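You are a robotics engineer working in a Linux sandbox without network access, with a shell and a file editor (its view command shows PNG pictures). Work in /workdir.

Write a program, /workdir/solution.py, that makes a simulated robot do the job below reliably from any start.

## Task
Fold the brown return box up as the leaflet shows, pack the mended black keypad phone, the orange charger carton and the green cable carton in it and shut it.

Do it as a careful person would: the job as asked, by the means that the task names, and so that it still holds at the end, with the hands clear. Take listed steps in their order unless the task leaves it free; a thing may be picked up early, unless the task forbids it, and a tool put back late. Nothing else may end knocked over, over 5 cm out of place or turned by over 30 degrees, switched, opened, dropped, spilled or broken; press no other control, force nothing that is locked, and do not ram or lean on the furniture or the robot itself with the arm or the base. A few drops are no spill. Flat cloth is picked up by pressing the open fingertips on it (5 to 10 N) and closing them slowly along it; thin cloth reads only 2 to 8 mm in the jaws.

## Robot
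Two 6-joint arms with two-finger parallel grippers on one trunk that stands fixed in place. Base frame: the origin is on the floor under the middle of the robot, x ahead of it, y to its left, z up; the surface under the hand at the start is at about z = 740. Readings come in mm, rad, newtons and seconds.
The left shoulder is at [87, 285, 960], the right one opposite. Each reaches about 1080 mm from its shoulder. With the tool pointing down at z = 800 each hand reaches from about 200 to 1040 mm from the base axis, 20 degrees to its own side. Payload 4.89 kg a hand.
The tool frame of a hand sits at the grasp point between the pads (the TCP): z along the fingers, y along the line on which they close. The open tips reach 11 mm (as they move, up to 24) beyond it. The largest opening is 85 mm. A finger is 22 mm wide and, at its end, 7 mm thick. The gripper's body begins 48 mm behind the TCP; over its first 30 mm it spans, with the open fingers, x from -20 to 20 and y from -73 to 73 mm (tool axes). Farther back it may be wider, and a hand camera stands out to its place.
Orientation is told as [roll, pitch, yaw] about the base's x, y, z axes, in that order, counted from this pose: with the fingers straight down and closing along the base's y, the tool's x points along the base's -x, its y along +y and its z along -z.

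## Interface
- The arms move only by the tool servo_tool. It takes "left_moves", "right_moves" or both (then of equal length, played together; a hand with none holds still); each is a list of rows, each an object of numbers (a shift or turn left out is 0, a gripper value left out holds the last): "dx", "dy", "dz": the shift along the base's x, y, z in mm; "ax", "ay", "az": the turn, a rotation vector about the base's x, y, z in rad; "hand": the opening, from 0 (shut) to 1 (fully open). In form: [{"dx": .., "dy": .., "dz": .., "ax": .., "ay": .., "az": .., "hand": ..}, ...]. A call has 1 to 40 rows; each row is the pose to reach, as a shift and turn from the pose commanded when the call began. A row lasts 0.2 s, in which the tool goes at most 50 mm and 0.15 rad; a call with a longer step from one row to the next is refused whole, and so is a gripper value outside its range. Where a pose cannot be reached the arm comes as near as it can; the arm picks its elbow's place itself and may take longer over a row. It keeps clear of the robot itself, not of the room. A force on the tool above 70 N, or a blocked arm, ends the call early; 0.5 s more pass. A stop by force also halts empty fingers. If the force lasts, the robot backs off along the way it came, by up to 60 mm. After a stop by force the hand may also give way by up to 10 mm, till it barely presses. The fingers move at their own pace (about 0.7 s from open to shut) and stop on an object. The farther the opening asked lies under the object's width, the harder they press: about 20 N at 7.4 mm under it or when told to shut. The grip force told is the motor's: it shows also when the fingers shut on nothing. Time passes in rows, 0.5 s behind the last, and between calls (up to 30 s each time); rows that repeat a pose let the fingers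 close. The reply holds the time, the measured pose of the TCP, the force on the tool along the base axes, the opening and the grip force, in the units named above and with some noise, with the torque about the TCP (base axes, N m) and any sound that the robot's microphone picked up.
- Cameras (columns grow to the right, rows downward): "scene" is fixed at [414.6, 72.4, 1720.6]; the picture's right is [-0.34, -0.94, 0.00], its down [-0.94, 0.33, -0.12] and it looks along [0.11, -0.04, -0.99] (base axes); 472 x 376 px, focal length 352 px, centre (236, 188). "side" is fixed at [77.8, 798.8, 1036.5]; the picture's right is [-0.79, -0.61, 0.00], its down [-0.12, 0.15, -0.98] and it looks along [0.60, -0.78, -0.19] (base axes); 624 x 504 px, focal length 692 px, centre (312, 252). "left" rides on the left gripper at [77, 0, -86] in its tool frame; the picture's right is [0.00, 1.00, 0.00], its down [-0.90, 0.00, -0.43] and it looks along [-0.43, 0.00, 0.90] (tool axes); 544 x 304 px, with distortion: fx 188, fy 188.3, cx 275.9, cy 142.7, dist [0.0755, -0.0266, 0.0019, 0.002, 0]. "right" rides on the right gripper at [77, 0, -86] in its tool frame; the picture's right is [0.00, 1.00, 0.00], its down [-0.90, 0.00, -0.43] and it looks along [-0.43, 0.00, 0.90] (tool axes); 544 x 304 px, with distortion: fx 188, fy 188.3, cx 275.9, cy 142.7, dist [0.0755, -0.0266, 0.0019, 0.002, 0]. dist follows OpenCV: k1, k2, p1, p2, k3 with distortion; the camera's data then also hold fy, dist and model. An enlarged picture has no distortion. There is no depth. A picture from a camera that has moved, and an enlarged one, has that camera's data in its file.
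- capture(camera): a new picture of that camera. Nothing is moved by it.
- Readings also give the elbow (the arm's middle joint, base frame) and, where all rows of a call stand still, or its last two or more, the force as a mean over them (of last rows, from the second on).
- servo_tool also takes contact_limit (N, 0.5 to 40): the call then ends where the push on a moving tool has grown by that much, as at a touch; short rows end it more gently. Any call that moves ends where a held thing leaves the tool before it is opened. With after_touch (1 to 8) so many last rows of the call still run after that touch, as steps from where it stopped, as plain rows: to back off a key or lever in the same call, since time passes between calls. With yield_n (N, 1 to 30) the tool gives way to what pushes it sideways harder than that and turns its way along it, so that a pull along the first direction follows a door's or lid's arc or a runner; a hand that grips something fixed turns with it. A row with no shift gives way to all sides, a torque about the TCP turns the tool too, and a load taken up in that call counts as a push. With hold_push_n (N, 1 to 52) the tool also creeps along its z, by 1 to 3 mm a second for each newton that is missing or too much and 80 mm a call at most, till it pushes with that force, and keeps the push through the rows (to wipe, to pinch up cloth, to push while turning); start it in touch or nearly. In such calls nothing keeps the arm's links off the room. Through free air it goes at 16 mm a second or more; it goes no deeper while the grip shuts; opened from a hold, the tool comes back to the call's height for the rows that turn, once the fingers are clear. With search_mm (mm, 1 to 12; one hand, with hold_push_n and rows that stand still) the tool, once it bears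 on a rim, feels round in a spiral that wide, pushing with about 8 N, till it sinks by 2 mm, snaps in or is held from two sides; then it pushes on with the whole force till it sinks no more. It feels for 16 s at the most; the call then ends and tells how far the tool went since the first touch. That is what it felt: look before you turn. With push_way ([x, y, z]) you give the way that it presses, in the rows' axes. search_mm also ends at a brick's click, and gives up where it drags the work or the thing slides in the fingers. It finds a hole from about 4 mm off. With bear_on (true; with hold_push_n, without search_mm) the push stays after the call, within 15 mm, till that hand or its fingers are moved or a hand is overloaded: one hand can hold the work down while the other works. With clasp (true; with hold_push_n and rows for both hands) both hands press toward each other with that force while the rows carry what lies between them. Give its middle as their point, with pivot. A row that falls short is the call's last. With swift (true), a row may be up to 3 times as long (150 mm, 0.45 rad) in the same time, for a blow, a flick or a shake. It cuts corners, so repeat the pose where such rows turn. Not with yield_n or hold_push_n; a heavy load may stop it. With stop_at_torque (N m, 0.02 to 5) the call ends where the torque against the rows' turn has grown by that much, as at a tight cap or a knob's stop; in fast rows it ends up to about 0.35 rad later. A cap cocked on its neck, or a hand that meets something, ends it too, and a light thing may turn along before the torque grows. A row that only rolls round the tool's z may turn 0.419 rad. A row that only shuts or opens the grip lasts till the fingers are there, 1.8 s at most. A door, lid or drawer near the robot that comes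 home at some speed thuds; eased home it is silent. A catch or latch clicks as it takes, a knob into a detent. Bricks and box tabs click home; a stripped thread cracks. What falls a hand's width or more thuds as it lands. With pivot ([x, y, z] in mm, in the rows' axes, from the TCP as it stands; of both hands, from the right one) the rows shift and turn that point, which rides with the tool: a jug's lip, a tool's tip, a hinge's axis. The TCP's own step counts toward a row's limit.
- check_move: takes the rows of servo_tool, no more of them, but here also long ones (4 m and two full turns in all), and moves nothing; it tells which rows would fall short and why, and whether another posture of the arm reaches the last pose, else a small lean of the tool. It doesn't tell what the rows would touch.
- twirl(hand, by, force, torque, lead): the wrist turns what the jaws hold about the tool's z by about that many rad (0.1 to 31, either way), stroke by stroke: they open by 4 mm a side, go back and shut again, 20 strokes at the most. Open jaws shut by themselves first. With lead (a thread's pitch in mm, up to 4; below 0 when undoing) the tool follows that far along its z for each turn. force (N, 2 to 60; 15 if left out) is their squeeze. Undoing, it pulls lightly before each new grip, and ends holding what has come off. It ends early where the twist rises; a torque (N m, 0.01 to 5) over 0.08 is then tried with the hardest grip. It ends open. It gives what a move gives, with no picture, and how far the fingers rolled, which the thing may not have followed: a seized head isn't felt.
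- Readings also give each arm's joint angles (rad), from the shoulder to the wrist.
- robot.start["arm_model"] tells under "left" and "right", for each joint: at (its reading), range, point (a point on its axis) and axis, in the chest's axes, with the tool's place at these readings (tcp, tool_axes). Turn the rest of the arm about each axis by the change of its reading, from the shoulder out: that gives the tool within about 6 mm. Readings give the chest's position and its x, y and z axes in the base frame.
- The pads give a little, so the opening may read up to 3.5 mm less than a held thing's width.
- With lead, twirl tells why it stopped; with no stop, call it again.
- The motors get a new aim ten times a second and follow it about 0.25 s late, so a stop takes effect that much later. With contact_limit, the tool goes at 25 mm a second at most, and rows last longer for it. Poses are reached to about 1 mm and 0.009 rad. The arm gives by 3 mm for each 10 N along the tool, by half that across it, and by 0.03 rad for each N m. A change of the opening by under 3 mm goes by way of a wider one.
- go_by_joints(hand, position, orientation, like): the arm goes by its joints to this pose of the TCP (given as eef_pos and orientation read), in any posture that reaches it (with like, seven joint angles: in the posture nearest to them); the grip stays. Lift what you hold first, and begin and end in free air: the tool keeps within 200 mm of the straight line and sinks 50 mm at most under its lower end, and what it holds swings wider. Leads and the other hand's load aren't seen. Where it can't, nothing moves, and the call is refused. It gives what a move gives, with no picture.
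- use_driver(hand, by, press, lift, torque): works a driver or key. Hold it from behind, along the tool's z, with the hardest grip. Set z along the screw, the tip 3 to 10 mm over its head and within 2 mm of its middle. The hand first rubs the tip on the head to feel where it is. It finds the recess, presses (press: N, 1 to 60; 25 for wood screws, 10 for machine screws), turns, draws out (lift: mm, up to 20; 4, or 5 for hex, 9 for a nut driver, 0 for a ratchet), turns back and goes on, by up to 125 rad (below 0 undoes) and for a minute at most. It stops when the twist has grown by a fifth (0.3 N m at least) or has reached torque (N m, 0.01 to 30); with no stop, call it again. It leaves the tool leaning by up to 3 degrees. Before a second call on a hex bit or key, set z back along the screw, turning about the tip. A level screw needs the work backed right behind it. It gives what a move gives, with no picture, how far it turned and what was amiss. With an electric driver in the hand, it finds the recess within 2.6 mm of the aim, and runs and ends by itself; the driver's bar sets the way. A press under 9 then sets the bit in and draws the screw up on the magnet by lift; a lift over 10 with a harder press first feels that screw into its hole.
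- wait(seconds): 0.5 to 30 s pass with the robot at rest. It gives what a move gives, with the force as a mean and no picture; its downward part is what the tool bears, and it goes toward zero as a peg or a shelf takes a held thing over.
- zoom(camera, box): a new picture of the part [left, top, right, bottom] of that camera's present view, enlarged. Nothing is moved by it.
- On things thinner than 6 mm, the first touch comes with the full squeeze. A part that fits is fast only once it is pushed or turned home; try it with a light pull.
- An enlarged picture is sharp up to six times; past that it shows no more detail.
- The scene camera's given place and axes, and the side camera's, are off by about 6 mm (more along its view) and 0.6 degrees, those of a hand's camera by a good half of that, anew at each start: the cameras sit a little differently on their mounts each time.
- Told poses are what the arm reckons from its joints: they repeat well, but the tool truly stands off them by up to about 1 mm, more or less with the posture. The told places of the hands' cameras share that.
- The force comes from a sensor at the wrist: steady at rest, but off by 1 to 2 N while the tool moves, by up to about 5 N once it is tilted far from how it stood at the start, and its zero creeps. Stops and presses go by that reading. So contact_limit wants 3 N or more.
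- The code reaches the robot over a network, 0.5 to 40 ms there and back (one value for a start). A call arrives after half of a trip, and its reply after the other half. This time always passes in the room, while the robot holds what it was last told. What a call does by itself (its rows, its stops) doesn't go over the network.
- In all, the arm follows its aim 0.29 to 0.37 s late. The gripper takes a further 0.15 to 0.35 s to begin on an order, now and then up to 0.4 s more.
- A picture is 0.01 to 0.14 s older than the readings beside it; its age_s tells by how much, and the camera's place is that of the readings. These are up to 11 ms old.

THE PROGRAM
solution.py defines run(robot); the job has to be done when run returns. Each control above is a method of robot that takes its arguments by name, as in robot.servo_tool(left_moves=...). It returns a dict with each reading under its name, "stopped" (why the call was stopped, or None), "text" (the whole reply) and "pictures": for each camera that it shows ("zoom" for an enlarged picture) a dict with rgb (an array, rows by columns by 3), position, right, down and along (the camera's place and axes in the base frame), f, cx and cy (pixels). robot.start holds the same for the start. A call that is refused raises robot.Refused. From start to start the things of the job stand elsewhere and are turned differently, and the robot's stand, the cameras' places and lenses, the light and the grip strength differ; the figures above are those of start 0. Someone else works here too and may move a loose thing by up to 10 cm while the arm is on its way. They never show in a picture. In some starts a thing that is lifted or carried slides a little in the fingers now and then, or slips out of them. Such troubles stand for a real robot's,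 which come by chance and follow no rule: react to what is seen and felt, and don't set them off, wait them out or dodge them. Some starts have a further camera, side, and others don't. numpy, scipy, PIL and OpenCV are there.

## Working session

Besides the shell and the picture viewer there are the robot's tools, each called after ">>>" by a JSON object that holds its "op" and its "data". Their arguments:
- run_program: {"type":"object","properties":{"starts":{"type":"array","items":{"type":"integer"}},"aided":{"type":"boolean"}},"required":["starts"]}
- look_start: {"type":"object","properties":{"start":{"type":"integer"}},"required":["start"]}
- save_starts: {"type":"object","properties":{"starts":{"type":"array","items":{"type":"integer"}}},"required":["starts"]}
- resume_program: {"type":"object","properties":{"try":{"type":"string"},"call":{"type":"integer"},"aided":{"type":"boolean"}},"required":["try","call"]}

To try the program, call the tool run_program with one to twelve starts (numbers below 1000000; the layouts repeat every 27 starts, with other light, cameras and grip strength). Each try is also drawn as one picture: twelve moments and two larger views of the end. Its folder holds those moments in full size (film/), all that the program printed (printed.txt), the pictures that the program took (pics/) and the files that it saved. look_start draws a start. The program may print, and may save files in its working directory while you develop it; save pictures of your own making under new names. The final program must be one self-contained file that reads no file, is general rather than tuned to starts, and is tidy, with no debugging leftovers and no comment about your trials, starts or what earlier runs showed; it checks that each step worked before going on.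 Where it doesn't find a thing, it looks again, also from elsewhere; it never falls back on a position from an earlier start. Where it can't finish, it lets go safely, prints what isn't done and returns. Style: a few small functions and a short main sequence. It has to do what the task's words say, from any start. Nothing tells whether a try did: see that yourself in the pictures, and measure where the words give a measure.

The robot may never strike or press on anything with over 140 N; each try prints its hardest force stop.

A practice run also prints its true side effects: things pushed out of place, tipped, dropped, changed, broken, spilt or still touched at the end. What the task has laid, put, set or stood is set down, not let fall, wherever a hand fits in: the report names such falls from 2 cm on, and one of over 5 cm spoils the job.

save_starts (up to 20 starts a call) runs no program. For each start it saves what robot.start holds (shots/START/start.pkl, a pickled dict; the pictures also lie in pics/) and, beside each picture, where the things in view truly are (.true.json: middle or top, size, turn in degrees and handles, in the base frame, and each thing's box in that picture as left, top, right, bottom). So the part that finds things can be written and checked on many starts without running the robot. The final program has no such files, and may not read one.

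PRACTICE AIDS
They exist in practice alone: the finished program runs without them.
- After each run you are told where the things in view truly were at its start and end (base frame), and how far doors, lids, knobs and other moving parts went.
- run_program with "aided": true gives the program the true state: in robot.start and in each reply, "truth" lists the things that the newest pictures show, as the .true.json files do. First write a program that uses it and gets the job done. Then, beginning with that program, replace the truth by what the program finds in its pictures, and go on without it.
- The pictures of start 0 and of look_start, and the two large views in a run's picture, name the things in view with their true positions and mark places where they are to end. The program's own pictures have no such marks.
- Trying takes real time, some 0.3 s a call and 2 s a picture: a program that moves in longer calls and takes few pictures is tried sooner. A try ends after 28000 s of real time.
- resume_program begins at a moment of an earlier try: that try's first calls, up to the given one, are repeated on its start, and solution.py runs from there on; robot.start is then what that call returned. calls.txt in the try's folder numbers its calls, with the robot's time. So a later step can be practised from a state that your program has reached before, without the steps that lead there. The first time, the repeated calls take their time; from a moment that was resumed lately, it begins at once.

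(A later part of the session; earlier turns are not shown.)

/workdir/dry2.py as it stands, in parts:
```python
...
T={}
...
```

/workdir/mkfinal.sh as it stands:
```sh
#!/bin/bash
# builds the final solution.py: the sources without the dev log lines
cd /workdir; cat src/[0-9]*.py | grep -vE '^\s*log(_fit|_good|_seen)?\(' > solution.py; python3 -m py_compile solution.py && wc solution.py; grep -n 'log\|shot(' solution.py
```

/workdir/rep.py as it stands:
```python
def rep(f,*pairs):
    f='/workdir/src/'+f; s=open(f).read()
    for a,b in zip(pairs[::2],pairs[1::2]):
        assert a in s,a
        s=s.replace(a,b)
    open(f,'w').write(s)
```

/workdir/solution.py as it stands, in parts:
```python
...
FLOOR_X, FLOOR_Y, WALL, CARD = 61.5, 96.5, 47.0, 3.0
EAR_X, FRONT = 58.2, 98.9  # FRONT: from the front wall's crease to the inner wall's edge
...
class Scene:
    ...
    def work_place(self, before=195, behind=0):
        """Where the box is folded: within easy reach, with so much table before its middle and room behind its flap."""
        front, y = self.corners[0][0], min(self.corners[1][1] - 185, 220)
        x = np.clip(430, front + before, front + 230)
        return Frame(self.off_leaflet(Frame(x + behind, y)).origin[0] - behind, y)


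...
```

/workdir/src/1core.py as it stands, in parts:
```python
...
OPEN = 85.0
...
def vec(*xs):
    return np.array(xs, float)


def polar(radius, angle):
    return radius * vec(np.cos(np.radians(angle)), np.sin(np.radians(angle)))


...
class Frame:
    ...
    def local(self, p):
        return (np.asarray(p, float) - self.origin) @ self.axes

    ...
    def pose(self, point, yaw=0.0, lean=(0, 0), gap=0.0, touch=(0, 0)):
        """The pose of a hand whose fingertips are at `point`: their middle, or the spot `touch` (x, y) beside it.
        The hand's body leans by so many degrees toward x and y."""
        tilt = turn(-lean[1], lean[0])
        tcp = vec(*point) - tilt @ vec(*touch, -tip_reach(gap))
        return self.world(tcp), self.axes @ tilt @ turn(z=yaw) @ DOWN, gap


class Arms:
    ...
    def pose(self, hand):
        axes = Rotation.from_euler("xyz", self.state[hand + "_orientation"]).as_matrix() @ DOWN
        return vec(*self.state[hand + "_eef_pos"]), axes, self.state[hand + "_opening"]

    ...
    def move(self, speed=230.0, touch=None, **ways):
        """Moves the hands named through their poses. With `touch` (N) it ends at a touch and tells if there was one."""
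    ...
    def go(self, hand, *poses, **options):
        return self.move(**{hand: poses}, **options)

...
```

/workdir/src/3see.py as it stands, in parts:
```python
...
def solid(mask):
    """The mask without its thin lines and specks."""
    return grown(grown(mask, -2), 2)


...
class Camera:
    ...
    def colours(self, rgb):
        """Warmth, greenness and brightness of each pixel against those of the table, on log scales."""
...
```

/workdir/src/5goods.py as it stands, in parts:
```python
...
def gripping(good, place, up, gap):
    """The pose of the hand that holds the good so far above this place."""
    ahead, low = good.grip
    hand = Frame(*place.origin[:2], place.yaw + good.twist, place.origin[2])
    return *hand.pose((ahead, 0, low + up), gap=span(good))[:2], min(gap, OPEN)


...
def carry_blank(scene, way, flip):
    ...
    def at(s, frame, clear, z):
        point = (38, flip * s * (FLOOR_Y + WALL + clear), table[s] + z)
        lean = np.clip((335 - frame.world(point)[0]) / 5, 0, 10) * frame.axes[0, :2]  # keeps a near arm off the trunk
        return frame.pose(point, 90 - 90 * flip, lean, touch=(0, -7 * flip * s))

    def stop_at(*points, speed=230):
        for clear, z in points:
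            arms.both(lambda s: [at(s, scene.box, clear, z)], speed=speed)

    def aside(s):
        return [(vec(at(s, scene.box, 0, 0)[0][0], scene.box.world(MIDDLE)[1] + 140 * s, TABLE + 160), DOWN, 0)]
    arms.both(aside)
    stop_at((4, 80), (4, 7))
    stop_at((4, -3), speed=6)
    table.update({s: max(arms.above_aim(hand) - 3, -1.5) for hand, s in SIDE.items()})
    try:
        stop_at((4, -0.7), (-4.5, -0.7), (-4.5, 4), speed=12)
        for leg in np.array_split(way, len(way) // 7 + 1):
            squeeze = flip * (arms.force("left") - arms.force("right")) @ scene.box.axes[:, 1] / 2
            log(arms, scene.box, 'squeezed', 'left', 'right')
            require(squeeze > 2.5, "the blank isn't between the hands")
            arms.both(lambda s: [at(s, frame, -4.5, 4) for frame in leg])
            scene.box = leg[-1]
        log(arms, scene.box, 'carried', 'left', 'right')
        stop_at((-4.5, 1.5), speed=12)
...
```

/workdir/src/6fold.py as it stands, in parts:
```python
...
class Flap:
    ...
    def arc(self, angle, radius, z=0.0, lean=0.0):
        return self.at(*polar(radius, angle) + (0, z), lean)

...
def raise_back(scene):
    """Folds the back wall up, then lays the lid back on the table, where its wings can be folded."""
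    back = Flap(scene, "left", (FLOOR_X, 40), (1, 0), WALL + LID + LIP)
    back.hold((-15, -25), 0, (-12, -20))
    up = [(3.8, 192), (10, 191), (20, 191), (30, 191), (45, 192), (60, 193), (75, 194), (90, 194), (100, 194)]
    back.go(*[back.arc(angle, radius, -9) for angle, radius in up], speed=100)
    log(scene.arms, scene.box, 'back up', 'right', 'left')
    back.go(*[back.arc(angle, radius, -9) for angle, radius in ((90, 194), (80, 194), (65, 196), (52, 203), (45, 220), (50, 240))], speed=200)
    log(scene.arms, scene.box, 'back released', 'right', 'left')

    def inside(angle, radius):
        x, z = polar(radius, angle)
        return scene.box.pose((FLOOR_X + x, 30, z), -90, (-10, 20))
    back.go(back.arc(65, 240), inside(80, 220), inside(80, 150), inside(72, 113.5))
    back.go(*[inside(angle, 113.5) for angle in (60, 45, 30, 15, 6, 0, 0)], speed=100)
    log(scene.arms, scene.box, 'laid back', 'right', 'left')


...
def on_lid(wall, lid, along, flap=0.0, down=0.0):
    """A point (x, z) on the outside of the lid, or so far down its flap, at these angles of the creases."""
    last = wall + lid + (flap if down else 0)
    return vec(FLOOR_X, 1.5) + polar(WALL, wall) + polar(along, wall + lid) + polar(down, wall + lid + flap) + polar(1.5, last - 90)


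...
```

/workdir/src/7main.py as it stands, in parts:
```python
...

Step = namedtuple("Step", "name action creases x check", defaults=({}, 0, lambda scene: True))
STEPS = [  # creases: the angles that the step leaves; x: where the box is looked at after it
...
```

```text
truly, parts that move: brown return box lid flap turns from 90 (shut) to 0 (open) degrees: 0 at the start, 0 to 0 on the way, 0 at the end; brown return box right lid wing turns from 90 (shut) to 0 (open) degrees: 0 at the start, 0 to 0.1 on the way, 0.1 at the end; brown return box lid turns from 90 (shut) to 0 (open) degrees: 0 at the start, 0 to 0.5 on the way, 0.1 at the end; brown return box right back ear turns from 90 (shut) to 0 (open) degrees: 0 at the start, 0 to 0.5 on the way, 0.5 at the end; brown return box back wall turns from 90 (shut) to 0 (open) degrees: 0 at the start, -0.3 to 0.5 on the way, 0 at the end; brown return box left lid wing turns from 90 (shut) to 0 (open) degrees: 0 at the start, 0 to 0 on the way, -0 at the end; brown return box left back ear turns from 90 (shut) to 0 (open) degrees: 0 at the start, 0 to 0.4 on the way, 0.4 at the end; brown return box right side turns from 90 (shut) to 0 (open) degrees: 0 at the start, 0 to 1.6 on the way, 0.7 at the end

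start 128: the program ran to its end; ended at 114 s after 78 calls; force stops 0; side effects: none; picture: runs/073_start128/film.png
truly, at the start (base frame, mm): brown return box middle [610.0, 211.0, 741.0], turned 50.0 degrees; mended black keypad phone middle [430.0, 82.0, 748.0], turned 29.0 degrees; brown return box inside top [609.0, 212.0, 743.0], turned 50.0 degrees; orange charger carton middle [687.0, -79.0, 752.0], turned -9.0 degrees; green cable carton middle [549.0, -10.0, 749.0], turned 117.0 degrees; brown return box lid middle [483.0, 317.0, 741.0], turned to 0.0 degrees (shut 90.0, open 0.0); brown return box lid flap middle [425.0, 365.0, 741.0], turned to -0.0 degrees (shut 90.0, open 0.0); brown return box right lid wing middle [550.0, 403.0, 741.0], turned to 0.0 degrees (shut 90.0, open 0.0); brown return box back wall middle [544.0, 266.0, 741.0], turned to -0.0 degrees (shut 90.0, open 0.0); brown return box left front ear middle [601.0, 63.0, 741.0], turned to -0.0 degrees (shut 90.0, open 0.0); green bench cloth middle [674.0, -326.0, 765.0], its own corners [[594.0, -311.0, 755.0], [591.0, -386.0, 745.0], [638.0, -369.0, 767.0], [699.0, -216.0, 741.0]], 22% lying open; brown return box left lid wing middle [411.0, 234.0, 741.0], turned to 0.0 degrees (shut 90.0, open 0.0); brown return box right back ear middle [621.0, 358.0, 741.0], turned to 0.0 degrees (shut 90.0, open 0.0); brown return box left back ear middle [468.0, 173.0, 741.0], turned to 0.0 degrees (shut 90.0, open 0.0); brown return box inner wall middle [717.0, 123.0, 741.0], turned to 0.0 degrees (shut 90.0, open 0.0); brown return box right side middle [687.0, 304.0, 741.0], turned to 0.0 degrees (shut 90.0, open 0.0)
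truly, at the end (base frame, mm): brown return box middle [521.0, 220.0, 742.0], turned -90.0 degrees; mended black keypad phone middle [422.0, -27.0, 748.0], turned 90.0 degrees; brown return box inside top [523.0, 220.0, 743.0], turned -90.0 degrees; orange charger carton middle [687.0, -79.0, 752.0], turned -9.0 degrees; green cable carton middle [560.0, -58.0, 749.0], turned -135.0 degrees; brown return box right back ear middle [605.0, 100.0, 742.0], turned to 0.5 degrees (shut 90.0, open 0.0); brown return box left back ear middle [607.0, 339.0, 742.0], turned to 0.4 degrees (shut 90.0, open 0.0); brown return box right side middle [521.0, 100.0, 742.0], turned to -0.1 degrees (shut 90.0, open 0.0); brown return box left side middle [522.0, 340.0, 742.0], turned to 0.4 degrees (shut 90.0, open 0.0); brown return box back wall middle [607.0, 219.0, 742.0], turned to 0.0 degrees (shut 90.0, open 0.0); brown return box right lid wing middle [689.0, 110.0, 742.0], turned to 0.2 degrees (shut 90.0, open 0.0); brown return box left lid wing middle [690.0, 328.0, 742.0], turned to 0.2 degrees (shut 90.0, open 0.0); brown return box right front ear middle [433.0, 100.0, 742.0], turned to -0.0 degrees (shut 90.0, open 0.0); brown return box left front ear middle [434.0, 340.0, 742.0], turned to 0.0 degrees (shut 90.0, open 0.0); brown return box lid middle [687.0, 219.0, 742.0], turned to 0.2 degrees (shut 90.0, open 0.0); brown return box front wall middle [436.0, 220.0, 742.0], turned to -0.1 degrees (shut 90.0, open 0.0)
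truly, parts that move: brown return box lid turns from 90 (shut) to 0 (open) degrees: 0 at the start, 0 to 0.6 on the way, 0.2 at the end; brown return box lid flap turns from 90 (shut) to 0 (open) degrees: -0 at the start, -0 to -0 on the way, 0 at the end; brown return box right lid wing turns from 90 (shut) to 0 (open) degrees: 0 at the start, 0 to 0.2 on the way, 0.2 at the end; brown return box back wall turns from 90 (shut) to 0 (open) degrees: -0 at the start, -0.2 to 0.4 on the way, 0 at the end; brown return box left front ear turns from 90 (shut) to 0 (open) degrees: -0 at the start, -0 to -0 on the way, 0 at the end; brown return box left lid wing turns from 90 (shut) to 0 (open) degrees: 0 at the start, 0 to 0.2 on the way, 0.2 at the end; brown return box right back ear turns from 90 (shut) to 0 (open) degrees: 0 at the start, 0 to 0.5 on the way, 0.5 at the end; brown return box left back ear turns from 90 (shut) to 0 (open) degrees: 0 at the start, 0 to 0.4 on the way, 0.4 at the end

start 131: the program ran to its end; ended at 98 s after 67 calls; force stops 0; side effects: none; picture: runs/073_start131/film.png
truly, at the start (base frame, mm): brown return box middle [519.0, 203.0, 741.0], turned 64.0 degrees; mended black keypad phone middle [421.0, -78.0, 748.0], turned -70.0 degrees; brown return box inside top [517.0, 203.0, 743.0], turned 64.0 degrees; orange charger carton middle [550.0, -112.0, 752.0], turned 89.0 degrees; green cable carton middle [709.0, 47.0, 749.0], turned -6.0 degrees; brown return box right side middle [571.0, 311.0, 741.0], turned to 0.0 degrees (shut 90.0, open 0.0); brown return box right front ear middle [650.0, 273.0, 741.0], turned to -0.0 degrees (shut 90.0, open 0.0); brown return box right back ear middle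 [495.0, 348.0, 741.0], turned to 0.0 degrees (shut 90.0, open 0.0); teal port panel middle [657.0, 687.0, 760.0], turned -90.0 degrees; brown return box left front ear middle [545.0, 57.0, 741.0], turned to -0.0 degrees (shut 90.0, open 0.0); yellow polishing cloth middle [453.0, -322.0, 760.0], its own corners [[527.0, -271.0, 741.0], [510.0, -364.0, 743.0], [388.0, -398.0, 741.0], [474.0, -259.0, 750.0]], 24% lying open; brown return box right lid wing middle [415.0, 374.0, 741.0], turned to 0.0 degrees (shut 90.0, open 0.0); green bench cloth middle [674.0, -326.0, 765.0], its own corners [[594.0, -311.0, 755.0], [591.0, -386.0, 745.0], [638.0, -369.0, 767.0], [699.0, -216.0, 741.0]], 22% lying open; brown return box left side middle [467.0, 95.0, 741.0], turned to 0.0 degrees (shut 90.0, open 0.0); black torch panel middle [657.0, 735.0, 760.0], turned -90.0 degrees; brown return box front wall middle [596.0, 165.0, 741.0], turned to -0.0 degrees (shut 90.0, open 0.0)
truly, at the end (base frame, mm): brown return box middle [521.0, 220.0, 742.0], turned -90.0 degrees; mended black keypad phone middle [421.0, -78.0, 748.0], turned -70.0 degrees; brown return box inside top [523.0, 220.0, 743.0], turned -90.0 degrees; orange charger carton middle [550.0, -112.0, 752.0], turned 89.0 degrees; green cable carton middle [708.0, -10.0, 749.0], turned -45.0 degrees; brown return box right back ear middle [606.0, 100.0, 742.0], turned to 0.6 degrees (shut 90.0, open 0.0); brown return box left back ear middle [606.0, 340.0, 742.0], turned to 0.5 degrees (shut 90.0, open 0.0); brown return box left side middle [522.0, 340.0, 742.0], turned to 1.2 degrees (shut 90.0, open 0.0); brown return box right side middle [521.0, 100.0, 742.0], turned to -0.1 degrees (shut 90.0, open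 0.0); brown return box back wall middle [607.0, 220.0, 742.0], turned to 0.0 degrees (shut 90.0, open 0.0); brown return box right lid wing middle [689.0, 111.0, 742.0], turned to 0.3 degrees (shut 90.0, open 0.0); brown return box left lid wing middle [690.0, 329.0, 742.0], turned to 0.2 degrees (shut 90.0, open 0.0); brown return box left front ear middle [434.0, 340.0, 742.0], turned to 0.0 degrees (shut 90.0, open 0.0); brown return box right front ear middle [434.0, 100.0, 742.0], turned to 0.0 degrees (shut 90.0, open 0.0); brown return box lid middle [687.0, 220.0, 742.0], turned to 0.1 degrees (shut 90.0, open 0.0); brown return box front wall middle [436.0, 220.0, 742.0], turned to 0.0 degrees (shut 90.0, open 0.0)
truly, parts that move: brown return box right side turns from 90 (shut) to 0 (open) degrees: 0 at the start, -0.1 to 1.9 on the way, -0.1 at the end; brown return box right front ear turns from 90 (shut) to 0 (open) degrees: -0 at the start, -0 to -0 on the way, 0 at the end; brown return box right back ear turns from 90 (shut) to 0 (open) degrees: 0 at the start, 0 to 0.6 on the way, 0.6 at the end; brown return box left front ear turns from 90 (shut) to 0 (open) degrees: -0 at the start, -0 to -0 on the way, 0 at the end; brown return box right lid wing turns from 90 (shut) to 0 (open) degrees: 0 at the start, 0 to 0.3 on the way, 0.3 at the end; brown return box left side turns from 90 (shut) to 0 (open) degrees: 0 at the start, -0.1 to 2.1 on the way, 1.2 at the end; brown return box front wall turns from 90 (shut) to 0 (open) degrees: -0 at the start, -0 to -0 on the way, 0 at the end; brown return box back wall turns from 90 (shut) to 0 (open) degrees: -0 at the start, -0.2 to 0.6 on the way, 0 at the end

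start 133: the program ran to its end; ended at 105 s after 75 calls; force stops 0; side effects: none; picture: runs/073_start133/film.png
truly, at the start (base frame, mm): brown return box middle [484.0, 116.0, 741.0], turned -27.0 degrees; mended black keypad phone middle [332.0, -65.0, 748.0], turned 16.0 degrees; brown return box inside top [484.0, 117.0, 743.0], turned -27.0 degrees; orange charger carton middle [630.0, -115.0, 752.0], turned 162.0 degrees; green cable carton middle [653.0, -10.0, 749.0], turned -53.0 degrees; brown return box lid flap middle [595.0, 329.0, 741.0], turned to 0.0 degrees (shut 90.0, open 0.0); brown return box lid middle [560.0, 262.0, 741.0], turned to 0.0 degrees (shut 90.0, open 0.0); brown return box right lid wing middle [658.0, 214.0, 741.0], turned to 0.0 degrees (shut 90.0, open 0.0); brown return box back wall middle [523.0, 191.0, 741.0], turned to -0.0 degrees (shut 90.0, open 0.0); brown return box left lid wing middle [464.0, 315.0, 741.0], turned to 0.0 degrees (shut 90.0, open 0.0); green bench cloth middle [574.0, -376.0, 765.0], its own corners [[494.0, -361.0, 755.0], [491.0, -436.0, 745.0], [538.0, -419.0, 767.0], [599.0, -266.0, 741.0]], 22% lying open; brown return box right back ear middle [629.0, 136.0, 741.0], turned to 0.0 degrees (shut 90.0, open 0.0); brown return box left back ear middle [416.0, 246.0, 741.0], turned to 0.0 degrees (shut 90.0, open 0.0); brown return box right side middle [590.0, 60.0, 741.0], turned to 0.0 degrees (shut 90.0, open 0.0); box folding leaflet middle [846.0, 61.0, 873.0], turned -91.0 degrees; small white spray middle [518.0, -555.0, 798.0], turned -90.0 degrees
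truly, at the end (base frame, mm): brown return box middle [431.0, 184.0, 742.0], turned -90.0 degrees; mended black keypad phone middle [322.0, -75.0, 748.0], turned 90.0 degrees; brown return box inside top [433.0, 184.0, 743.0], turned -90.0 degrees; orange charger carton middle [630.0, -115.0, 752.0], turned 162.0 degrees; green cable carton middle [541.0, -111.0, 749.0], turned -45.0 degrees; brown return box left back ear middle [516.0, 304.0, 742.0], turned to 0.5 degrees (shut 90.0, open 0.0); brown return box right back ear middle [515.0, 64.0, 742.0], turned to 0.8 degrees (shut 90.0, open 0.0); brown return box left side middle [431.0, 304.0, 742.0], turned to 1.2 degrees (shut 90.0, open 0.0); brown return box right side middle [431.0, 64.0, 742.0], turned to -0.2 degrees (shut 90.0, open 0.0); brown return box back wall middle [516.0, 184.0, 742.0], turned to 0.0 degrees (shut 90.0, open 0.0); brown return box right lid wing middle [599.0, 75.0, 742.0], turned to 0.2 degrees (shut 90.0, open 0.0); brown return box left lid wing middle [599.0, 293.0, 742.0], turned to 0.0 degrees (shut 90.0, open 0.0); brown return box left front ear middle [344.0, 304.0, 742.0], turned to 0.0 degrees (shut 90.0, open 0.0); brown return box right front ear middle [343.0, 64.0, 742.0], turned to 0.0 degrees (shut 90.0, open 0.0); brown return box lid middle [596.0, 184.0, 742.0], turned to 0.1 degrees (shut 90.0, open 0.0); brown return box front wall middle [346.0, 184.0, 742.0], turned to -0.0 degrees (shut 90.0, open 0.0)
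truly, parts that move: brown return box lid flap turns from 90 (shut) to 0 (open) degrees: 0 at the start, 0 to 0 on the way, 0 at the end; brown return box lid turns from 90 (shut) to 0 (open) degrees: 0 at the start, 0 to 0.5 on the way, 0.1 at the end; brown return box right lid wing turns from 90 (shut) to 0 (open) degrees: 0 at the start, 0 to 0.2 on the way, 0.2 at the end; brown return box back wall turns from 90 (shut) to 0 (open) degrees: -0 at the start, -0.2 to 0.6 on the way, 0 at the end; brown return box left lid wing turns from 90 (shut) to 0 (open) degrees: 0 at the start, 0 to 0 on the way, 0 at the end; brown return box right back ear turns from 90 (shut) to 0 (open) degrees: 0 at the start, 0 to 0.8 on the way, 0.8 at the end; brown return box left back ear turns from 90 (shut) to 0 (open) degrees: 0 at the start, 0 to 0.5 on the way, 0.5 at the end; brown return box right side turns from 90 (shut) to 0 (open) degrees: 0 at the start, -0.2 to 1.4 on the way, -0.2 at the end

start 134: the program ran to its end; ended at 65 s after 48 calls; force stops 0; side effects: none; picture: runs/073_start134/film.png
truly, at the start (base frame, mm): brown return box middle [511.0, 9.0, 741.0], turned -37.0 degrees; mended black keypad phone middle [356.0, -176.0, 748.0], turned -30.0 degrees; brown return box inside top [512.0, 11.0, 743.0], turned -37.0 degrees; orange charger carton middle [649.0, -172.0, 752.0], turned -24.0 degrees; green cable carton middle [483.0, -243.0, 749.0], turned 176.0 degrees; brown return box back wall middle [563.0, 77.0, 741.0], turned to -0.0 degrees (shut 90.0, open 0.0); brown return box lid middle [611.0, 141.0, 741.0], turned to -0.0 degrees (shut 90.0, open 0.0); green bench cloth middle [624.0, -476.0, 765.0],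 its own corners [[544.0, -461.0, 755.0], [541.0, -536.0, 745.0], [588.0, -519.0, 767.0], [649.0, -366.0, 741.0]], 22% lying open; brown return box left back ear middle [466.0, 149.0, 741.0], turned to 0.0 degrees (shut 90.0, open 0.0); brown return box left lid wing middle [525.0, 209.0, 741.0], turned to 0.0 degrees (shut 90.0, open 0.0); brown return box left side middle [415.0, 82.0, 741.0], turned to 0.0 degrees (shut 90.0, open 0.0); brown return box right back ear middle [658.0, 5.0, 741.0], turned to 0.0 degrees (shut 90.0, open 0.0); brown return box lid flap middle [656.0, 202.0, 741.0], turned to 0.0 degrees (shut 90.0, open 0.0); brown return box right lid wing middle [700.0, 78.0, 741.0], turned to 0.0 degrees (shut 90.0, open 0.0); brown return box right side middle [607.0, -63.0, 741.0], turned to 0.0 degrees (shut 90.0, open 0.0); brown return box front wall middle [460.0, -59.0, 741.0], turned to -0.0 degrees (shut 90.0, open 0.0)
truly, at the end (base frame, mm): brown return box middle [473.0, 85.0, 742.0], turned -90.0 degrees; mended black keypad phone middle [372.0, -192.0, 748.0], turned -90.0 degrees; brown return box inside top [475.0, 85.0, 743.0], turned -90.0 degrees; orange charger carton middle [649.0, -172.0, 752.0], turned -24.0 degrees; green cable carton middle [483.0, -243.0, 749.0], turned 176.0 degrees; brown return box right back ear middle [557.0, -35.0, 742.0], turned to 0.6 degrees (shut 90.0, open 0.0); brown return box left back ear middle [559.0, 205.0, 742.0], turned to 0.6 degrees (shut 90.0, open 0.0); brown return box right side middle [473.0, -35.0, 742.0], turned to 0.3 degrees (shut 90.0, open 0.0); brown return box left side middle [474.0, 206.0, 742.0], turned to 0.7 degrees (shut 90.0, open 0.0); brown return box back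 wall middle [559.0, 85.0, 741.0], turned to 0.0 degrees (shut 90.0, open 0.0); brown return box right lid wing middle [641.0, -25.0, 742.0], turned to 0.0 degrees (shut 90.0, open 0.0); brown return box left lid wing middle [642.0, 194.0, 742.0], turned to 0.0 degrees (shut 90.0, open 0.0); brown return box right front ear middle [385.0, -34.0, 742.0], turned to -0.0 degrees (shut 90.0, open 0.0); brown return box left front ear middle [387.0, 206.0, 742.0], turned to 0.0 degrees (shut 90.0, open 0.0); brown return box lid middle [639.0, 84.0, 742.0], turned to 0.1 degrees (shut 90.0, open 0.0); brown return box front wall middle [388.0, 86.0, 742.0], turned to -0.0 degrees (shut 90.0, open 0.0)
truly, parts that move: brown return box back wall turns from 90 (shut) to 0 (open) degrees: -0 at the start, -0.2 to 0.7 on the way, 0 at the end; brown return box lid turns from 90 (shut) to 0 (open) degrees: -0 at the start, -0 to 0.5 on the way, 0.1 at the end; brown return box left back ear turns from 90 (shut) to 0 (open) degrees: 0 at the start, 0 to 0.6 on the way, 0.6 at the end; brown return box left lid wing turns from 90 (shut) to 0 (open) degrees: 0 at the start, 0 to 0 on the way, 0 at the end; brown return box left side turns from 90 (shut) to 0 (open) degrees: 0 at the start, 0 to 1.7 on the way, 0.7 at the end; brown return box right back ear turns from 90 (shut) to 0 (open) degrees: 0 at the start, 0 to 0.6 on the way, 0.6 at the end; brown return box lid flap turns from 90 (shut) to 0 (open) degrees: 0 at the start, 0 to 0 on the way, 0 at the end; brown return box right lid wing turns from 90 (shut) to 0 (open) degrees: 0 at the start, 0 to 0 on the way, 0 at the end
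```

```bash
cd /workdir; for r in runs/073_*; do echo "$r: $(grep -c squeezed $r/log.txt) sq; $(grep -h 'trouble\|STOP\|SOUND' $r/log.txt | cut -c1-110 | tr '\n' '|')"; done; cut -c1-200 runs/073_start10/log.txt;  cut -c1-200 runs/073_start44/log.txt
```

```text
runs/073_start10: 5 sq;    STOP stopped in row 4 (left hand): the force on the tool passed its limit at 70 N (the readings are from af|trouble: stopped in row 4 (left hand): the force on the tool passed its limit at 70 N (the readings are from a|
runs/073_start111: 7 sq; 
runs/073_start120: 5 sq; 
runs/073_start124: 2 sq;    STOP stopped in row 2 (right hand): the held thing left the tool; the commanded pose is now the measured on|trouble: stopped in row 2 (right hand): the held thing left the tool; the commanded pose is now the measured o|trouble: the fingers have no room at the cable carton|
runs/073_start128: 6 sq; 
runs/073_start131: 6 sq; 
runs/073_start133: 3 sq; trouble: the cable carton wasn't gripped|
runs/073_start134: 2 sq; 
runs/073_start17: 6 sq; 
runs/073_start44: 7 sq; 
runs/073_start62: 3 sq; 
runs/073_start8: 4 sq; 
   fit 0.99 [492. 147.] 116.0 err [ 0.5 -1.3] -2.0 tilt 0 
   fit 0.99 [490.  146.3] 117.7 err [0.8 0.7] -0.3 tilt 0 
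   phone [552.3 -95. ] -66 own 0.44 thing 0.70 share 0.68 err [-0.7 -2. ] -0
   charger carton [372.5 -65.3] -68 own 0.35 thing 0.97 share 0.74 err [ 0.5 -0.3] 1
   cable carton [ 637.2 -105.6] -94 own 0.31 thing 0.88 share 0.73 err [-0.8 -0.6] -1
   charger carton [372.4 -63.9] -71 own 0.32 thing 0.97 share 0.66 err [0.4 1.1] -2
#26 t34 gripped: r e=[0.3 0.5 0.6] F=[ 0.1 -0.5  1. ] g=44.4/22N | [-158.5  181.7] -171 0 
#29 t39 set down: r e=[0. 0. 0.] F=[0.1 0.1 0.3] g=44.4/22N | [-67.9 236.2] 163 0 
#38 t55 squeezed: l e=[ 0.1 -1.9  0.3] F=[ 0.6 -8.  -0.5] g=0.0/22N r e=[ 0.4  3.1 -1.6] F=[-0.   8.1 -0.3] g=0.0/22N | [-0.3  0.2] 0 0 LS=1 RS=1
#39 t56 squeezed: l e=[ 0.8 -2.   0.2] F=[ 0.2 -7.5 -0.5] g=0.0/21N r e=[ 0.   3.  -1.4] F=[-0.3  7.8  0.1] g=0.0/22N | [-0.5  0.3] -0 0 LS=1 RS=1
#40 t58 carried: l e=[ 0.1 -2.1  0.6] F=[-0.2 -6.8  0. ] g=0.0/22N r e=[-0.2  2.7  0.3] F=[-0.3  7.2 -0.2] g=0.0/22N | [-0.5 -0.1] 0 1 LS=2 RS=2
   fit 0.97 [457.1 153.6] 73.7 err [-0.6  0.7] -0.3 tilt 0 
   STOP stopped in row 4 (left hand): the force on the tool passed its limit at 70 N (the readings are from after the stop); the commanded pose is now the measured one
trouble: stopped in row 4 (left hand): the force on the tool passed its limit at 70 N (the readings are from after the stop); the commanded pose is now the measured one
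   fit 0.97 [455.7 153.8] 73.7 err [-0.5  1.2] -0.3 tilt 0 
#68 t104 squeezed: l e=[ 0.1  1.9 -1.7] F=[-0.1  7.9 -0.9] g=0.0/22N r e=[ 0.1 -3.1 -0.3] F=[ 0.2 -7.9 -0.1] g=0.0/16N | [ 0.2 -0.2] -1 0 
#69 t106 squeezed: l e=[-0.8  2.  -0.9] F=[ 0.1  8.8 -0.4] g=0.0/21N r e=[ 0.3 -3.1 -0.4] F=[ 0.3 -8.  -0.2] g=0.0/16N | [-0.1 -0.4] -0 1 
#70 t108 squeezed: l e=[ 0.5  1.8 -0.3] F=[-0.2  8.  -0.6] g=0.0/22N r e=[ 0.2 -3.3 -0.8] F=[ 0.2 -8.2 -0.1] g=0.0/17N | [ 0.4 -0.6] -1 1 LS=2 RS=1
#71 t110 carried: l e=[ 0.8  2.5 -0.6] F=[ 0.7  8.5 -1.1] g=0.0/22N r e=[-0.3 -2.7 -1.1] F=[ 0.4 -8.7 -0.1] g=0.0/16N | [1. 0.] 0 1 LS=2 RS=1
   fit 0.98 [429.8 219.6] -0.5 err [-0.2 -0.4] -0.5 tilt 0 
== 0 fold the right side  call 79 t 119 real 228
dev stop; not done: fold the right side, fold the left side, fold the left ears, fold the right ears, fold the front wall, set the tray straight, lift the lid's flap, fold the back wall, fold the left
end: calls 79 t 118.8 real 228
   fit 0.99 [561. 207.] -156.0 err [-3.  -1.9] -2.0 tilt 0 
   fit 0.99 [558.8 202.8] -154.4 err [0.7 1. ] -0.4 tilt 0 
   phone [ 456.9 -139.5] -69 own 0.43 thing 0.75 share 0.72 err [-1.1 -0.5] -2
   charger carton [ 544.5 -105.9] 83 own 0.34 thing 0.99 share 0.71 err [-1.5 -1.9] -1
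   cable carton [667.4  -9.9] -72 own 0.26 thing 0.79 share 0.93 err [ 0.4 -0.9] 1
   cable carton [666.5  -9.6] -73 own 0.26 thing 0.92 share 0.84 err [-0.5 -0.6] -0
#26 t34 gripped: r e=[ 0.2 -0.3  0.2] F=[ 0.1 -0.4  1.3] g=68.8/38N | [235.5  41.1] 99 0 
#29 t40 set down: r e=[0. 0. 0.] F=[ 0.7 -0.7  1.2] g=68.8/38N | [ 77.1 279.3] 161 0 
#38 t54 squeezed: l e=[ 0.3 -2.9 -0.2] F=[ 0.3 -7.8 -1. ] g=0.0/32N r e=[-0.5  1.7 -0.3] F=[-1.   7.5 -0.6] g=0.0/31N | [-0.2 -0.1] 0 0 
#39 t56 squeezed: l e=[ 0.2 -2.2 -0.7] F=[-0.1 -6.  -0.4] g=0.0/32N r e=[-0.4  2.4 -0.1] F=[-0.7  6.   0.2] g=0.0/31N | [-0.2  0.1] 0 1 LS=1 RS=1
#40 t58 carried: l e=[0.1 0.1 0.2] F=[-0.2  0.6  0.2] g=0.0/32N r e=[-0.9 -0.3  0.1] F=[ 0.4 -0.   0. ] g=0.0/31N | [ 7.7 14.6] -27 0 RS=1
   fit 0.97 [554.  218.2] -126.7 err [ 1.2 -0.3] 0.3 tilt 0 
#55 t82 squeezed: l e=[ 0.3 -2.  -0.7] F=[ 0.1 -7.  -0.6] g=0.0/32N r e=[-0.4  2.5 -0.3] F=[ 0.2  7.6 -0.7] g=0.0/29N | [-1.2  0.3] 1 0 
#56 t84 carried: l e=[-0.5 -2.2 -0.5] F=[-0.2 -6.  -0.4] g=0.0/31N r e=[0.5 2.6 0.6] F=[-0.   6.1 -0.3] g=0.0/29N | [-1.3  0.5] 0 1 
   fit 0.94 [544.2 227. ] -102.5 err [ 2.1 -0.3] -0.5 tilt 0 
#71 t108 squeezed: l e=[-0.   1.9  1.3] F=[-0.1  8.6 -0.7] g=0.0/32N r e=[-0.2 -3.4 -0.7] F=[-0.2 -7.9 -0.7] g=0.0/30N | [-1.9 -0.7] 1 0 
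#72 t110 squeezed: l e=[-0.1  2.2  0.9] F=[1.6 9.2 0. ] g=0.0/32N r e=[-0.5 -2.9 -1. ] F=[ 0.1 -8.9 -0.1] g=0.0/30N | [-1.8 -0.2] 0 1 
#73 t112 squeezed: l e=[0.2 2.8 0.5] F=[ 1.   7.6 -0.5] g=0.0/32N r e=[-0.4 -2.6 -1.1] F=[ 0.4 -7.7 -0.1] g=0.0/30N | [-1.1  0.7] 1 1 
#74 t114 squeezed: l e=[-0.5  2.5  0.5] F=[ 0.8  7.2 -0.3] g=0.0/32N r e=[-0.6 -2.6 -1.3] F=[-0.3 -7.7 -0.3] g=0.0/30N | [-1.7 -0.4] 0 1 
#75 t116 carried: l e=[ 0.   2.2 -0.2] F=[ 0.1  6.3 -0.4] g=0.0/33N r e=[-0.1 -2.7 -1.7] F=[-0.2 -7.1  0.1] g=0.0/30N | [-1.  0.] 1 1 
   fit 0.98 [520.6 180.9] 0.4 err [-0.4 -0.1] -0.6 tilt 0 
== 0 fold the right side  call 83 t 124 real 253
dev stop; not done: fold the right side, fold the left side, fold the left ears, fold the right ears, fold the front wall, set the tray straight, lift the lid's flap, fold the back wall, fold the left
end: calls 83 t 124.5 real 253
```

```bash
cd /workdir && sed -n 48,62p runs/073_start10/calls.txt | cut -c1-330
```

```text
48 69.4 s capture
49 72.7 s servo_tool
50 75.4 s servo_tool
51 76.5 s servo_tool
52 79.0 s servo_tool
53 80.1 s servo_tool
54 81.7 s servo_tool
55 83.0 s servo_tool
56 84.3 s servo_tool
57 87.0 s servo_tool
58 90.1 s servo_tool
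59 91.1 s wait
60 91.2 s capture
61 91.2 s capture
62 94.6 s servo_tool
```

```bash
cd /workdir && python3 - <<'E'
from rep import rep
rep('5goods.py','stop_at((4, -0.7), (-4.5, -0.7), (-4.5, 4), speed=12)','stop_at((4, -0.4), (-4.5, -0.4), (-4.5, 4), speed=12)')
E
./mkfinal.sh; awk 'length>125{print FILENAME": "FNR": "length": "$0}' solution.py
```

```text
  977  6275 48693 solution.py
285:        """Warmth, greenness and brightness of each pixel against those of the table, on log scales."""
286:        r, g, b = np.log(cv2.GaussianBlur(rgb.astype(np.float32), (0, 0), 0.7) + 4).transpose(2, 0, 1)
solution.py: 112: 128:             rows += [(p + (q - p) * t, Rotation.from_rotvec(spin * t).as_matrix() @ axes, gap) for t in np.arange(1, n + 1) / n]
solution.py: 306: 128:         self.lens = np.array([[picture["f"], 0, picture["cx"]], [0, picture.get("fy", picture["f"]), picture["cy"]], [0, 0, 1]])
solution.py: 310: 130:         fingers = (down > 0.03 + gap / 800 + 0.4 * np.maximum(right - 0.15 - gap / 230, 0)) & ((right > gap / 280) | (down > 0.7))
solution.py: 317: 131:         self.masks = {"table": table, "bare": solid(table & (warm + green < 0.17)), "card": card, "ground": ground, "thing": thing,
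solution.py: 396: 129:         match = sum(cv2.filter2D(values.astype(np.float32), -1, pattern[part].astype(np.float32), borderType=cv2.BORDER_CONSTANT)
solution.py: 571: 126:         scene.arms.move(left=[scene.work_place().pose((0, 260, 200), -90, gap=OPEN)], right=[gripping(good, place, 85, OPEN)])
solution.py: 598: 126:     way = [(place, 85 if scene.folds and scene.box.local(place.origin)[1] > -170 else 32), *way]  # over the lid, or beside it
solution.py: 743: 127:         self.go(*[self.arc(angle, reach, low, lean * np.clip((angle - 20) / 30, 0, 1)) for angle in range(0, 56, 5)], speed=40)
solution.py: 778: 129:         return box.pose((end * (EAR_X + 30 * c + off * n), s * (99 - 30 * n + off * c), z), 0, ((7 + end) * lean, 20 * s * lean))
solution.py: 781: 126:         arms.go(hand, at(end, 0, 9, 48), at(end, 0, 9, 20), *[at(end, angle) for angle in np.linspace(0, 165, 10)], speed=110)
solution.py: 871: 142:     back.go(*[back.arc(angle, radius, -9) for angle, radius in ((90, 194), (80, 194), (65, 196), (52, 203), (45, 220), (50, 240))], speed=200)
solution.py: 900: 132:     return vec(FLOOR_X, 1.5) + polar(WALL, wall) + polar(along, wall + lid) + polar(down, wall + lid + flap) + polar(1.5, last - 90)
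solution.py: 932: 133:     Step("fold the right side", partial(fold_side, hand="right"), {"right side": 90, "right back ear": -35, "right front ear": -35}),
solution.py: 933: 128:     Step("fold the left side", partial(fold_side, hand="left"), {"left side": 90, "left back ear": -35, "left front ear": -35}),
solution.py: 934: 126:     Step("fold the left ears", partial(fold_ears, hand="left"), {"left side": 90, "left back ear": 90, "left front ear": 90}),
solution.py: 935: 131:     Step("fold the right ears", partial(fold_ears, hand="right"), {"right side": 90, "right back ear": 90, "right front ear": 90}),
solution.py: 936: 137:     Step("fold the front wall", fold_front, {"front wall": 90, "wall top": 90, "inner wall": 90}, check=lambda scene: scene.arms.clicks),
solution.py: 944: 138:     Step("shut the lid", shut_lid, {"back wall": 90, "lid": 90}, check=lambda scene: scene.folds["back wall"] + scene.folds["lid"] > 172),
```

```bash
cd /workdir && python3 - <<'E'
from rep import rep
rep('1core.py','''            rows += [(p + (q - p) * t, Rotation.from_rotvec(spin * t).as_matrix() @ axes, gap) for t in np.arange(1, n + 1) / n]
''','''            for t in np.arange(1, n + 1) / n:
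                rows.append((p + (q - p) * t, Rotation.from_rotvec(spin * t).as_matrix() @ axes, gap))
''')
rep('3see.py','''        self.lens = np.array([[picture["f"], 0, picture["cx"]], [0, picture.get("fy", picture["f"]), picture["cy"]], [0, 0, 1]])
        self.distortion = vec(*picture.get("dist", [0] * 5))
        warm, green, light = camera.colours(picture["rgb"])
        down, right = abs((np.indices(warm.shape).T.clip((self.lens[1, 2], 0)) - self.lens[1::-1, 2]).T / picture["f"])
        fingers = (down > 0.03 + gap / 800 + 0.4 * np.maximum(right - 0.15 - gap / 230, 0)) & ((right > gap / 280) | (down > 0.7))
''','''        f, cx, cy = (picture[name] for name in ("f", "cx", "cy"))
        self.lens = np.array([[f, 0, cx], [0, picture.get("fy", f), cy], [0, 0, 1]])
        self.distortion = vec(*picture.get("dist", [0] * 5))
        warm, green, light = camera.colours(picture["rgb"])
        rows, columns = np.indices(warm.shape)
        down, aside = (rows - cy) / f, abs(columns - cx) / f
        fingers = down > 0.03 + gap / 800 + 0.4 * np.maximum(aside - 0.15 - gap / 230, 0)
        fingers &= (aside > gap / 280) | (down > 0.7)
''',
'''        self.masks = {"table": table, "bare": solid(table & (warm + green < 0.17)), "card": card, "ground": ground, "thing": thing,
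''','''        self.masks = {"table": table, "bare": solid(table & (warm + green < 0.17)),
                      "card": card, "ground": ground, "thing": thing,
''',
'''        match = sum(cv2.filter2D(values.astype(np.float32), -1, pattern[part].astype(np.float32), borderType=cv2.BORDER_CONSTANT)
''','''        match = sum(cv2.filter2D(np.float32(values), -1, np.float32(pattern[part]), borderType=cv2.BORDER_CONSTANT)
''')
rep('5goods.py','''        scene.arms.move(left=[scene.work_place().pose((0, 260, 200), -90, gap=OPEN)], right=[gripping(good, place, 85, OPEN)])
''','''        scene.arms.move(left=[scene.work_place().pose((0, 260, 200), -90, gap=OPEN)],
                        right=[gripping(good, place, 85, OPEN)])
''',
'''    way = [(place, 85 if scene.folds and scene.box.local(place.origin)[1] > -170 else 32), *way]  # over the lid, or beside it
''','''    by_walls = scene.folds and scene.box.local(place.origin)[1] > -170
    way = [(place, 85 if by_walls else 32), *way]
''')
rep('6fold.py','''        self.go(*[self.arc(angle, reach, low, lean * np.clip((angle - 20) / 30, 0, 1)) for angle in range(0, 56, 5)], speed=40)
''','''        up = [self.arc(angle, reach, low, np.interp(angle, [20, 50], [0, lean])) for angle in range(0, 56, 5)]
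        self.go(*up, speed=40)
''',
'''        return box.pose((end * (EAR_X + 30 * c + off * n), s * (99 - 30 * n + off * c), z), 0, ((7 + end) * lean, 20 * s * lean))
''','''        point = (end * (EAR_X + 30 * c + off * n), s * (99 - 30 * n + off * c), z)
        return box.pose(point, 0, lean * vec(7 + end, 20 * s))
''',
'''        arms.go(hand, at(end, 0, 9, 48), at(end, 0, 9, 20), *[at(end, angle) for angle in np.linspace(0, 165, 10)], speed=110)
''','''        sweep = [at(end, angle) for angle in np.linspace(0, 165, 10)]
        arms.go(hand, at(end, 0, 9, 48), at(end, 0, 9, 20), *sweep, speed=110)
''',
'''    back.go(*[back.arc(angle, radius, -9) for angle, radius in up], speed=100)
''','''    away = [(90, 194), (80, 194), (65, 196), (52, 203), (45, 220), (50, 240)]
    back.go(*[back.arc(*point, -9) for point in up], speed=100)
''',
'''    back.go(*[back.arc(angle, radius, -9) for angle, radius in ((90, 194), (80, 194), (65, 196), (52, 203), (45, 220), (50, 240))], speed=200)
''','''    back.go(*[back.arc(*point, -9) for point in away], speed=200)
''',
'''    last = wall + lid + (flap if down else 0)
    return vec(FLOOR_X, 1.5) + polar(WALL, wall) + polar(along, wall + lid) + polar(down, wall + lid + flap) + polar(1.5, last - 90)
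''','''    inside = vec(FLOOR_X, CARD / 2) + polar(WALL, wall) + polar(along, wall + lid) + polar(down, wall + lid + flap)
    return inside + polar(CARD / 2, wall + lid + flap - 90)
''')
rep('7main.py','''    Step("fold the right side", partial(fold_side, hand="right"), {"right side": 90, "right back ear": -35, "right front ear": -35}),
    Step("fold the left side", partial(fold_side, hand="left"), {"left side": 90, "left back ear": -35, "left front ear": -35}),
    Step("fold the left ears", partial(fold_ears, hand="left"), {"left side": 90, "left back ear": 90, "left front ear": 90}),
    Step("fold the right ears", partial(fold_ears, hand="right"), {"right side": 90, "right back ear": 90, "right front ear": 90}),
    Step("fold the front wall", fold_front, {"front wall": 90, "wall top": 90, "inner wall": 90}, check=lambda scene: scene.arms.clicks),
''','''    Step("fold the right side", partial(fold_side, hand="right"), side_up("right", -35)),
    Step("fold the left side", partial(fold_side, hand="left"), side_up("left", -35)),
    Step("fold the left ears", partial(fold_ears, hand="left"), side_up("left", 90)),
    Step("fold the right ears", partial(fold_ears, hand="right"), side_up("right", 90)),
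    Step("fold the front wall", fold_front, {"front wall": 90, "wall top": 90, "inner wall": 90}, check=tabs_clicked),
''',
'''check=lambda scene: scene.folds["back wall"] + scene.folds["lid"] > 172),''','''check=lid_level),''',
'''Step = namedtuple(''','''def side_up(hand, ears):
    return {hand + " side": 90, hand + " back ear": ears, hand + " front ear": ears}


def tabs_clicked(scene):
    return scene.arms.clicks > 0


def lid_level(scene):
    return scene.folds["back wall"] + scene.folds["lid"] > 172


Step = namedtuple(''')
E
grep -n "on_lid(" src/6fold.py; ./mkfinal.sh; awk 'length>125{print FNR": "length": "$0}' solution.py; OMP_NUM_THREADS=1 python3 /tmp/o3.py > /tmp/o3_new3.txt; diff /tmp/o3_new2.txt /tmp/o3_new3.txt; ./mkdev.sh; python3 dry2.py 3 | tail -5
```

```text
224:def on_lid(wall, lid, along, flap=0.0, down=0.0):
238:    under = lambda wall, lid, lean: behind(on_lid(wall, lid, LID) - polar(13, 90 - lean), lean)
239:    flap = lambda lid, angle: before(on_lid(90, lid, LID, angle, 22))
243:            *[behind(on_lid(wall, lid, 98)) for wall, lid in ((70, 17), (80, 19), (90, 21), (90, 33), (90, 45))], speed=120)
246:    arms.go("left", *[behind(on_lid(90, lid, 98)) for lid in (52, 59, 66)], speed=60)
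 1000  6280 48811 solution.py
286:        """Warmth, greenness and brightness of each pixel against those of the table, on log scales."""
287:        r, g, b = np.log(cv2.GaussianBlur(rgb.astype(np.float32), (0, 0), 0.7) + 4).transpose(2, 0, 1)
3 table [ 324. -267.] [1017.  318.] work [519. 133.] x-xf 195.0 tray 130.0 yaw 175
  park phone [ 521. -132.] -> [ 519. -156.] 0.0
  carry -1 [645. 106.] 175.0 -> [570.  76.] 77.77777777777777
  carry 1 [570.  76.] 77.77777777777777 -> [519. 133.] 0.0
  time 77 419 calls 234 worst gap 14 after front down
```

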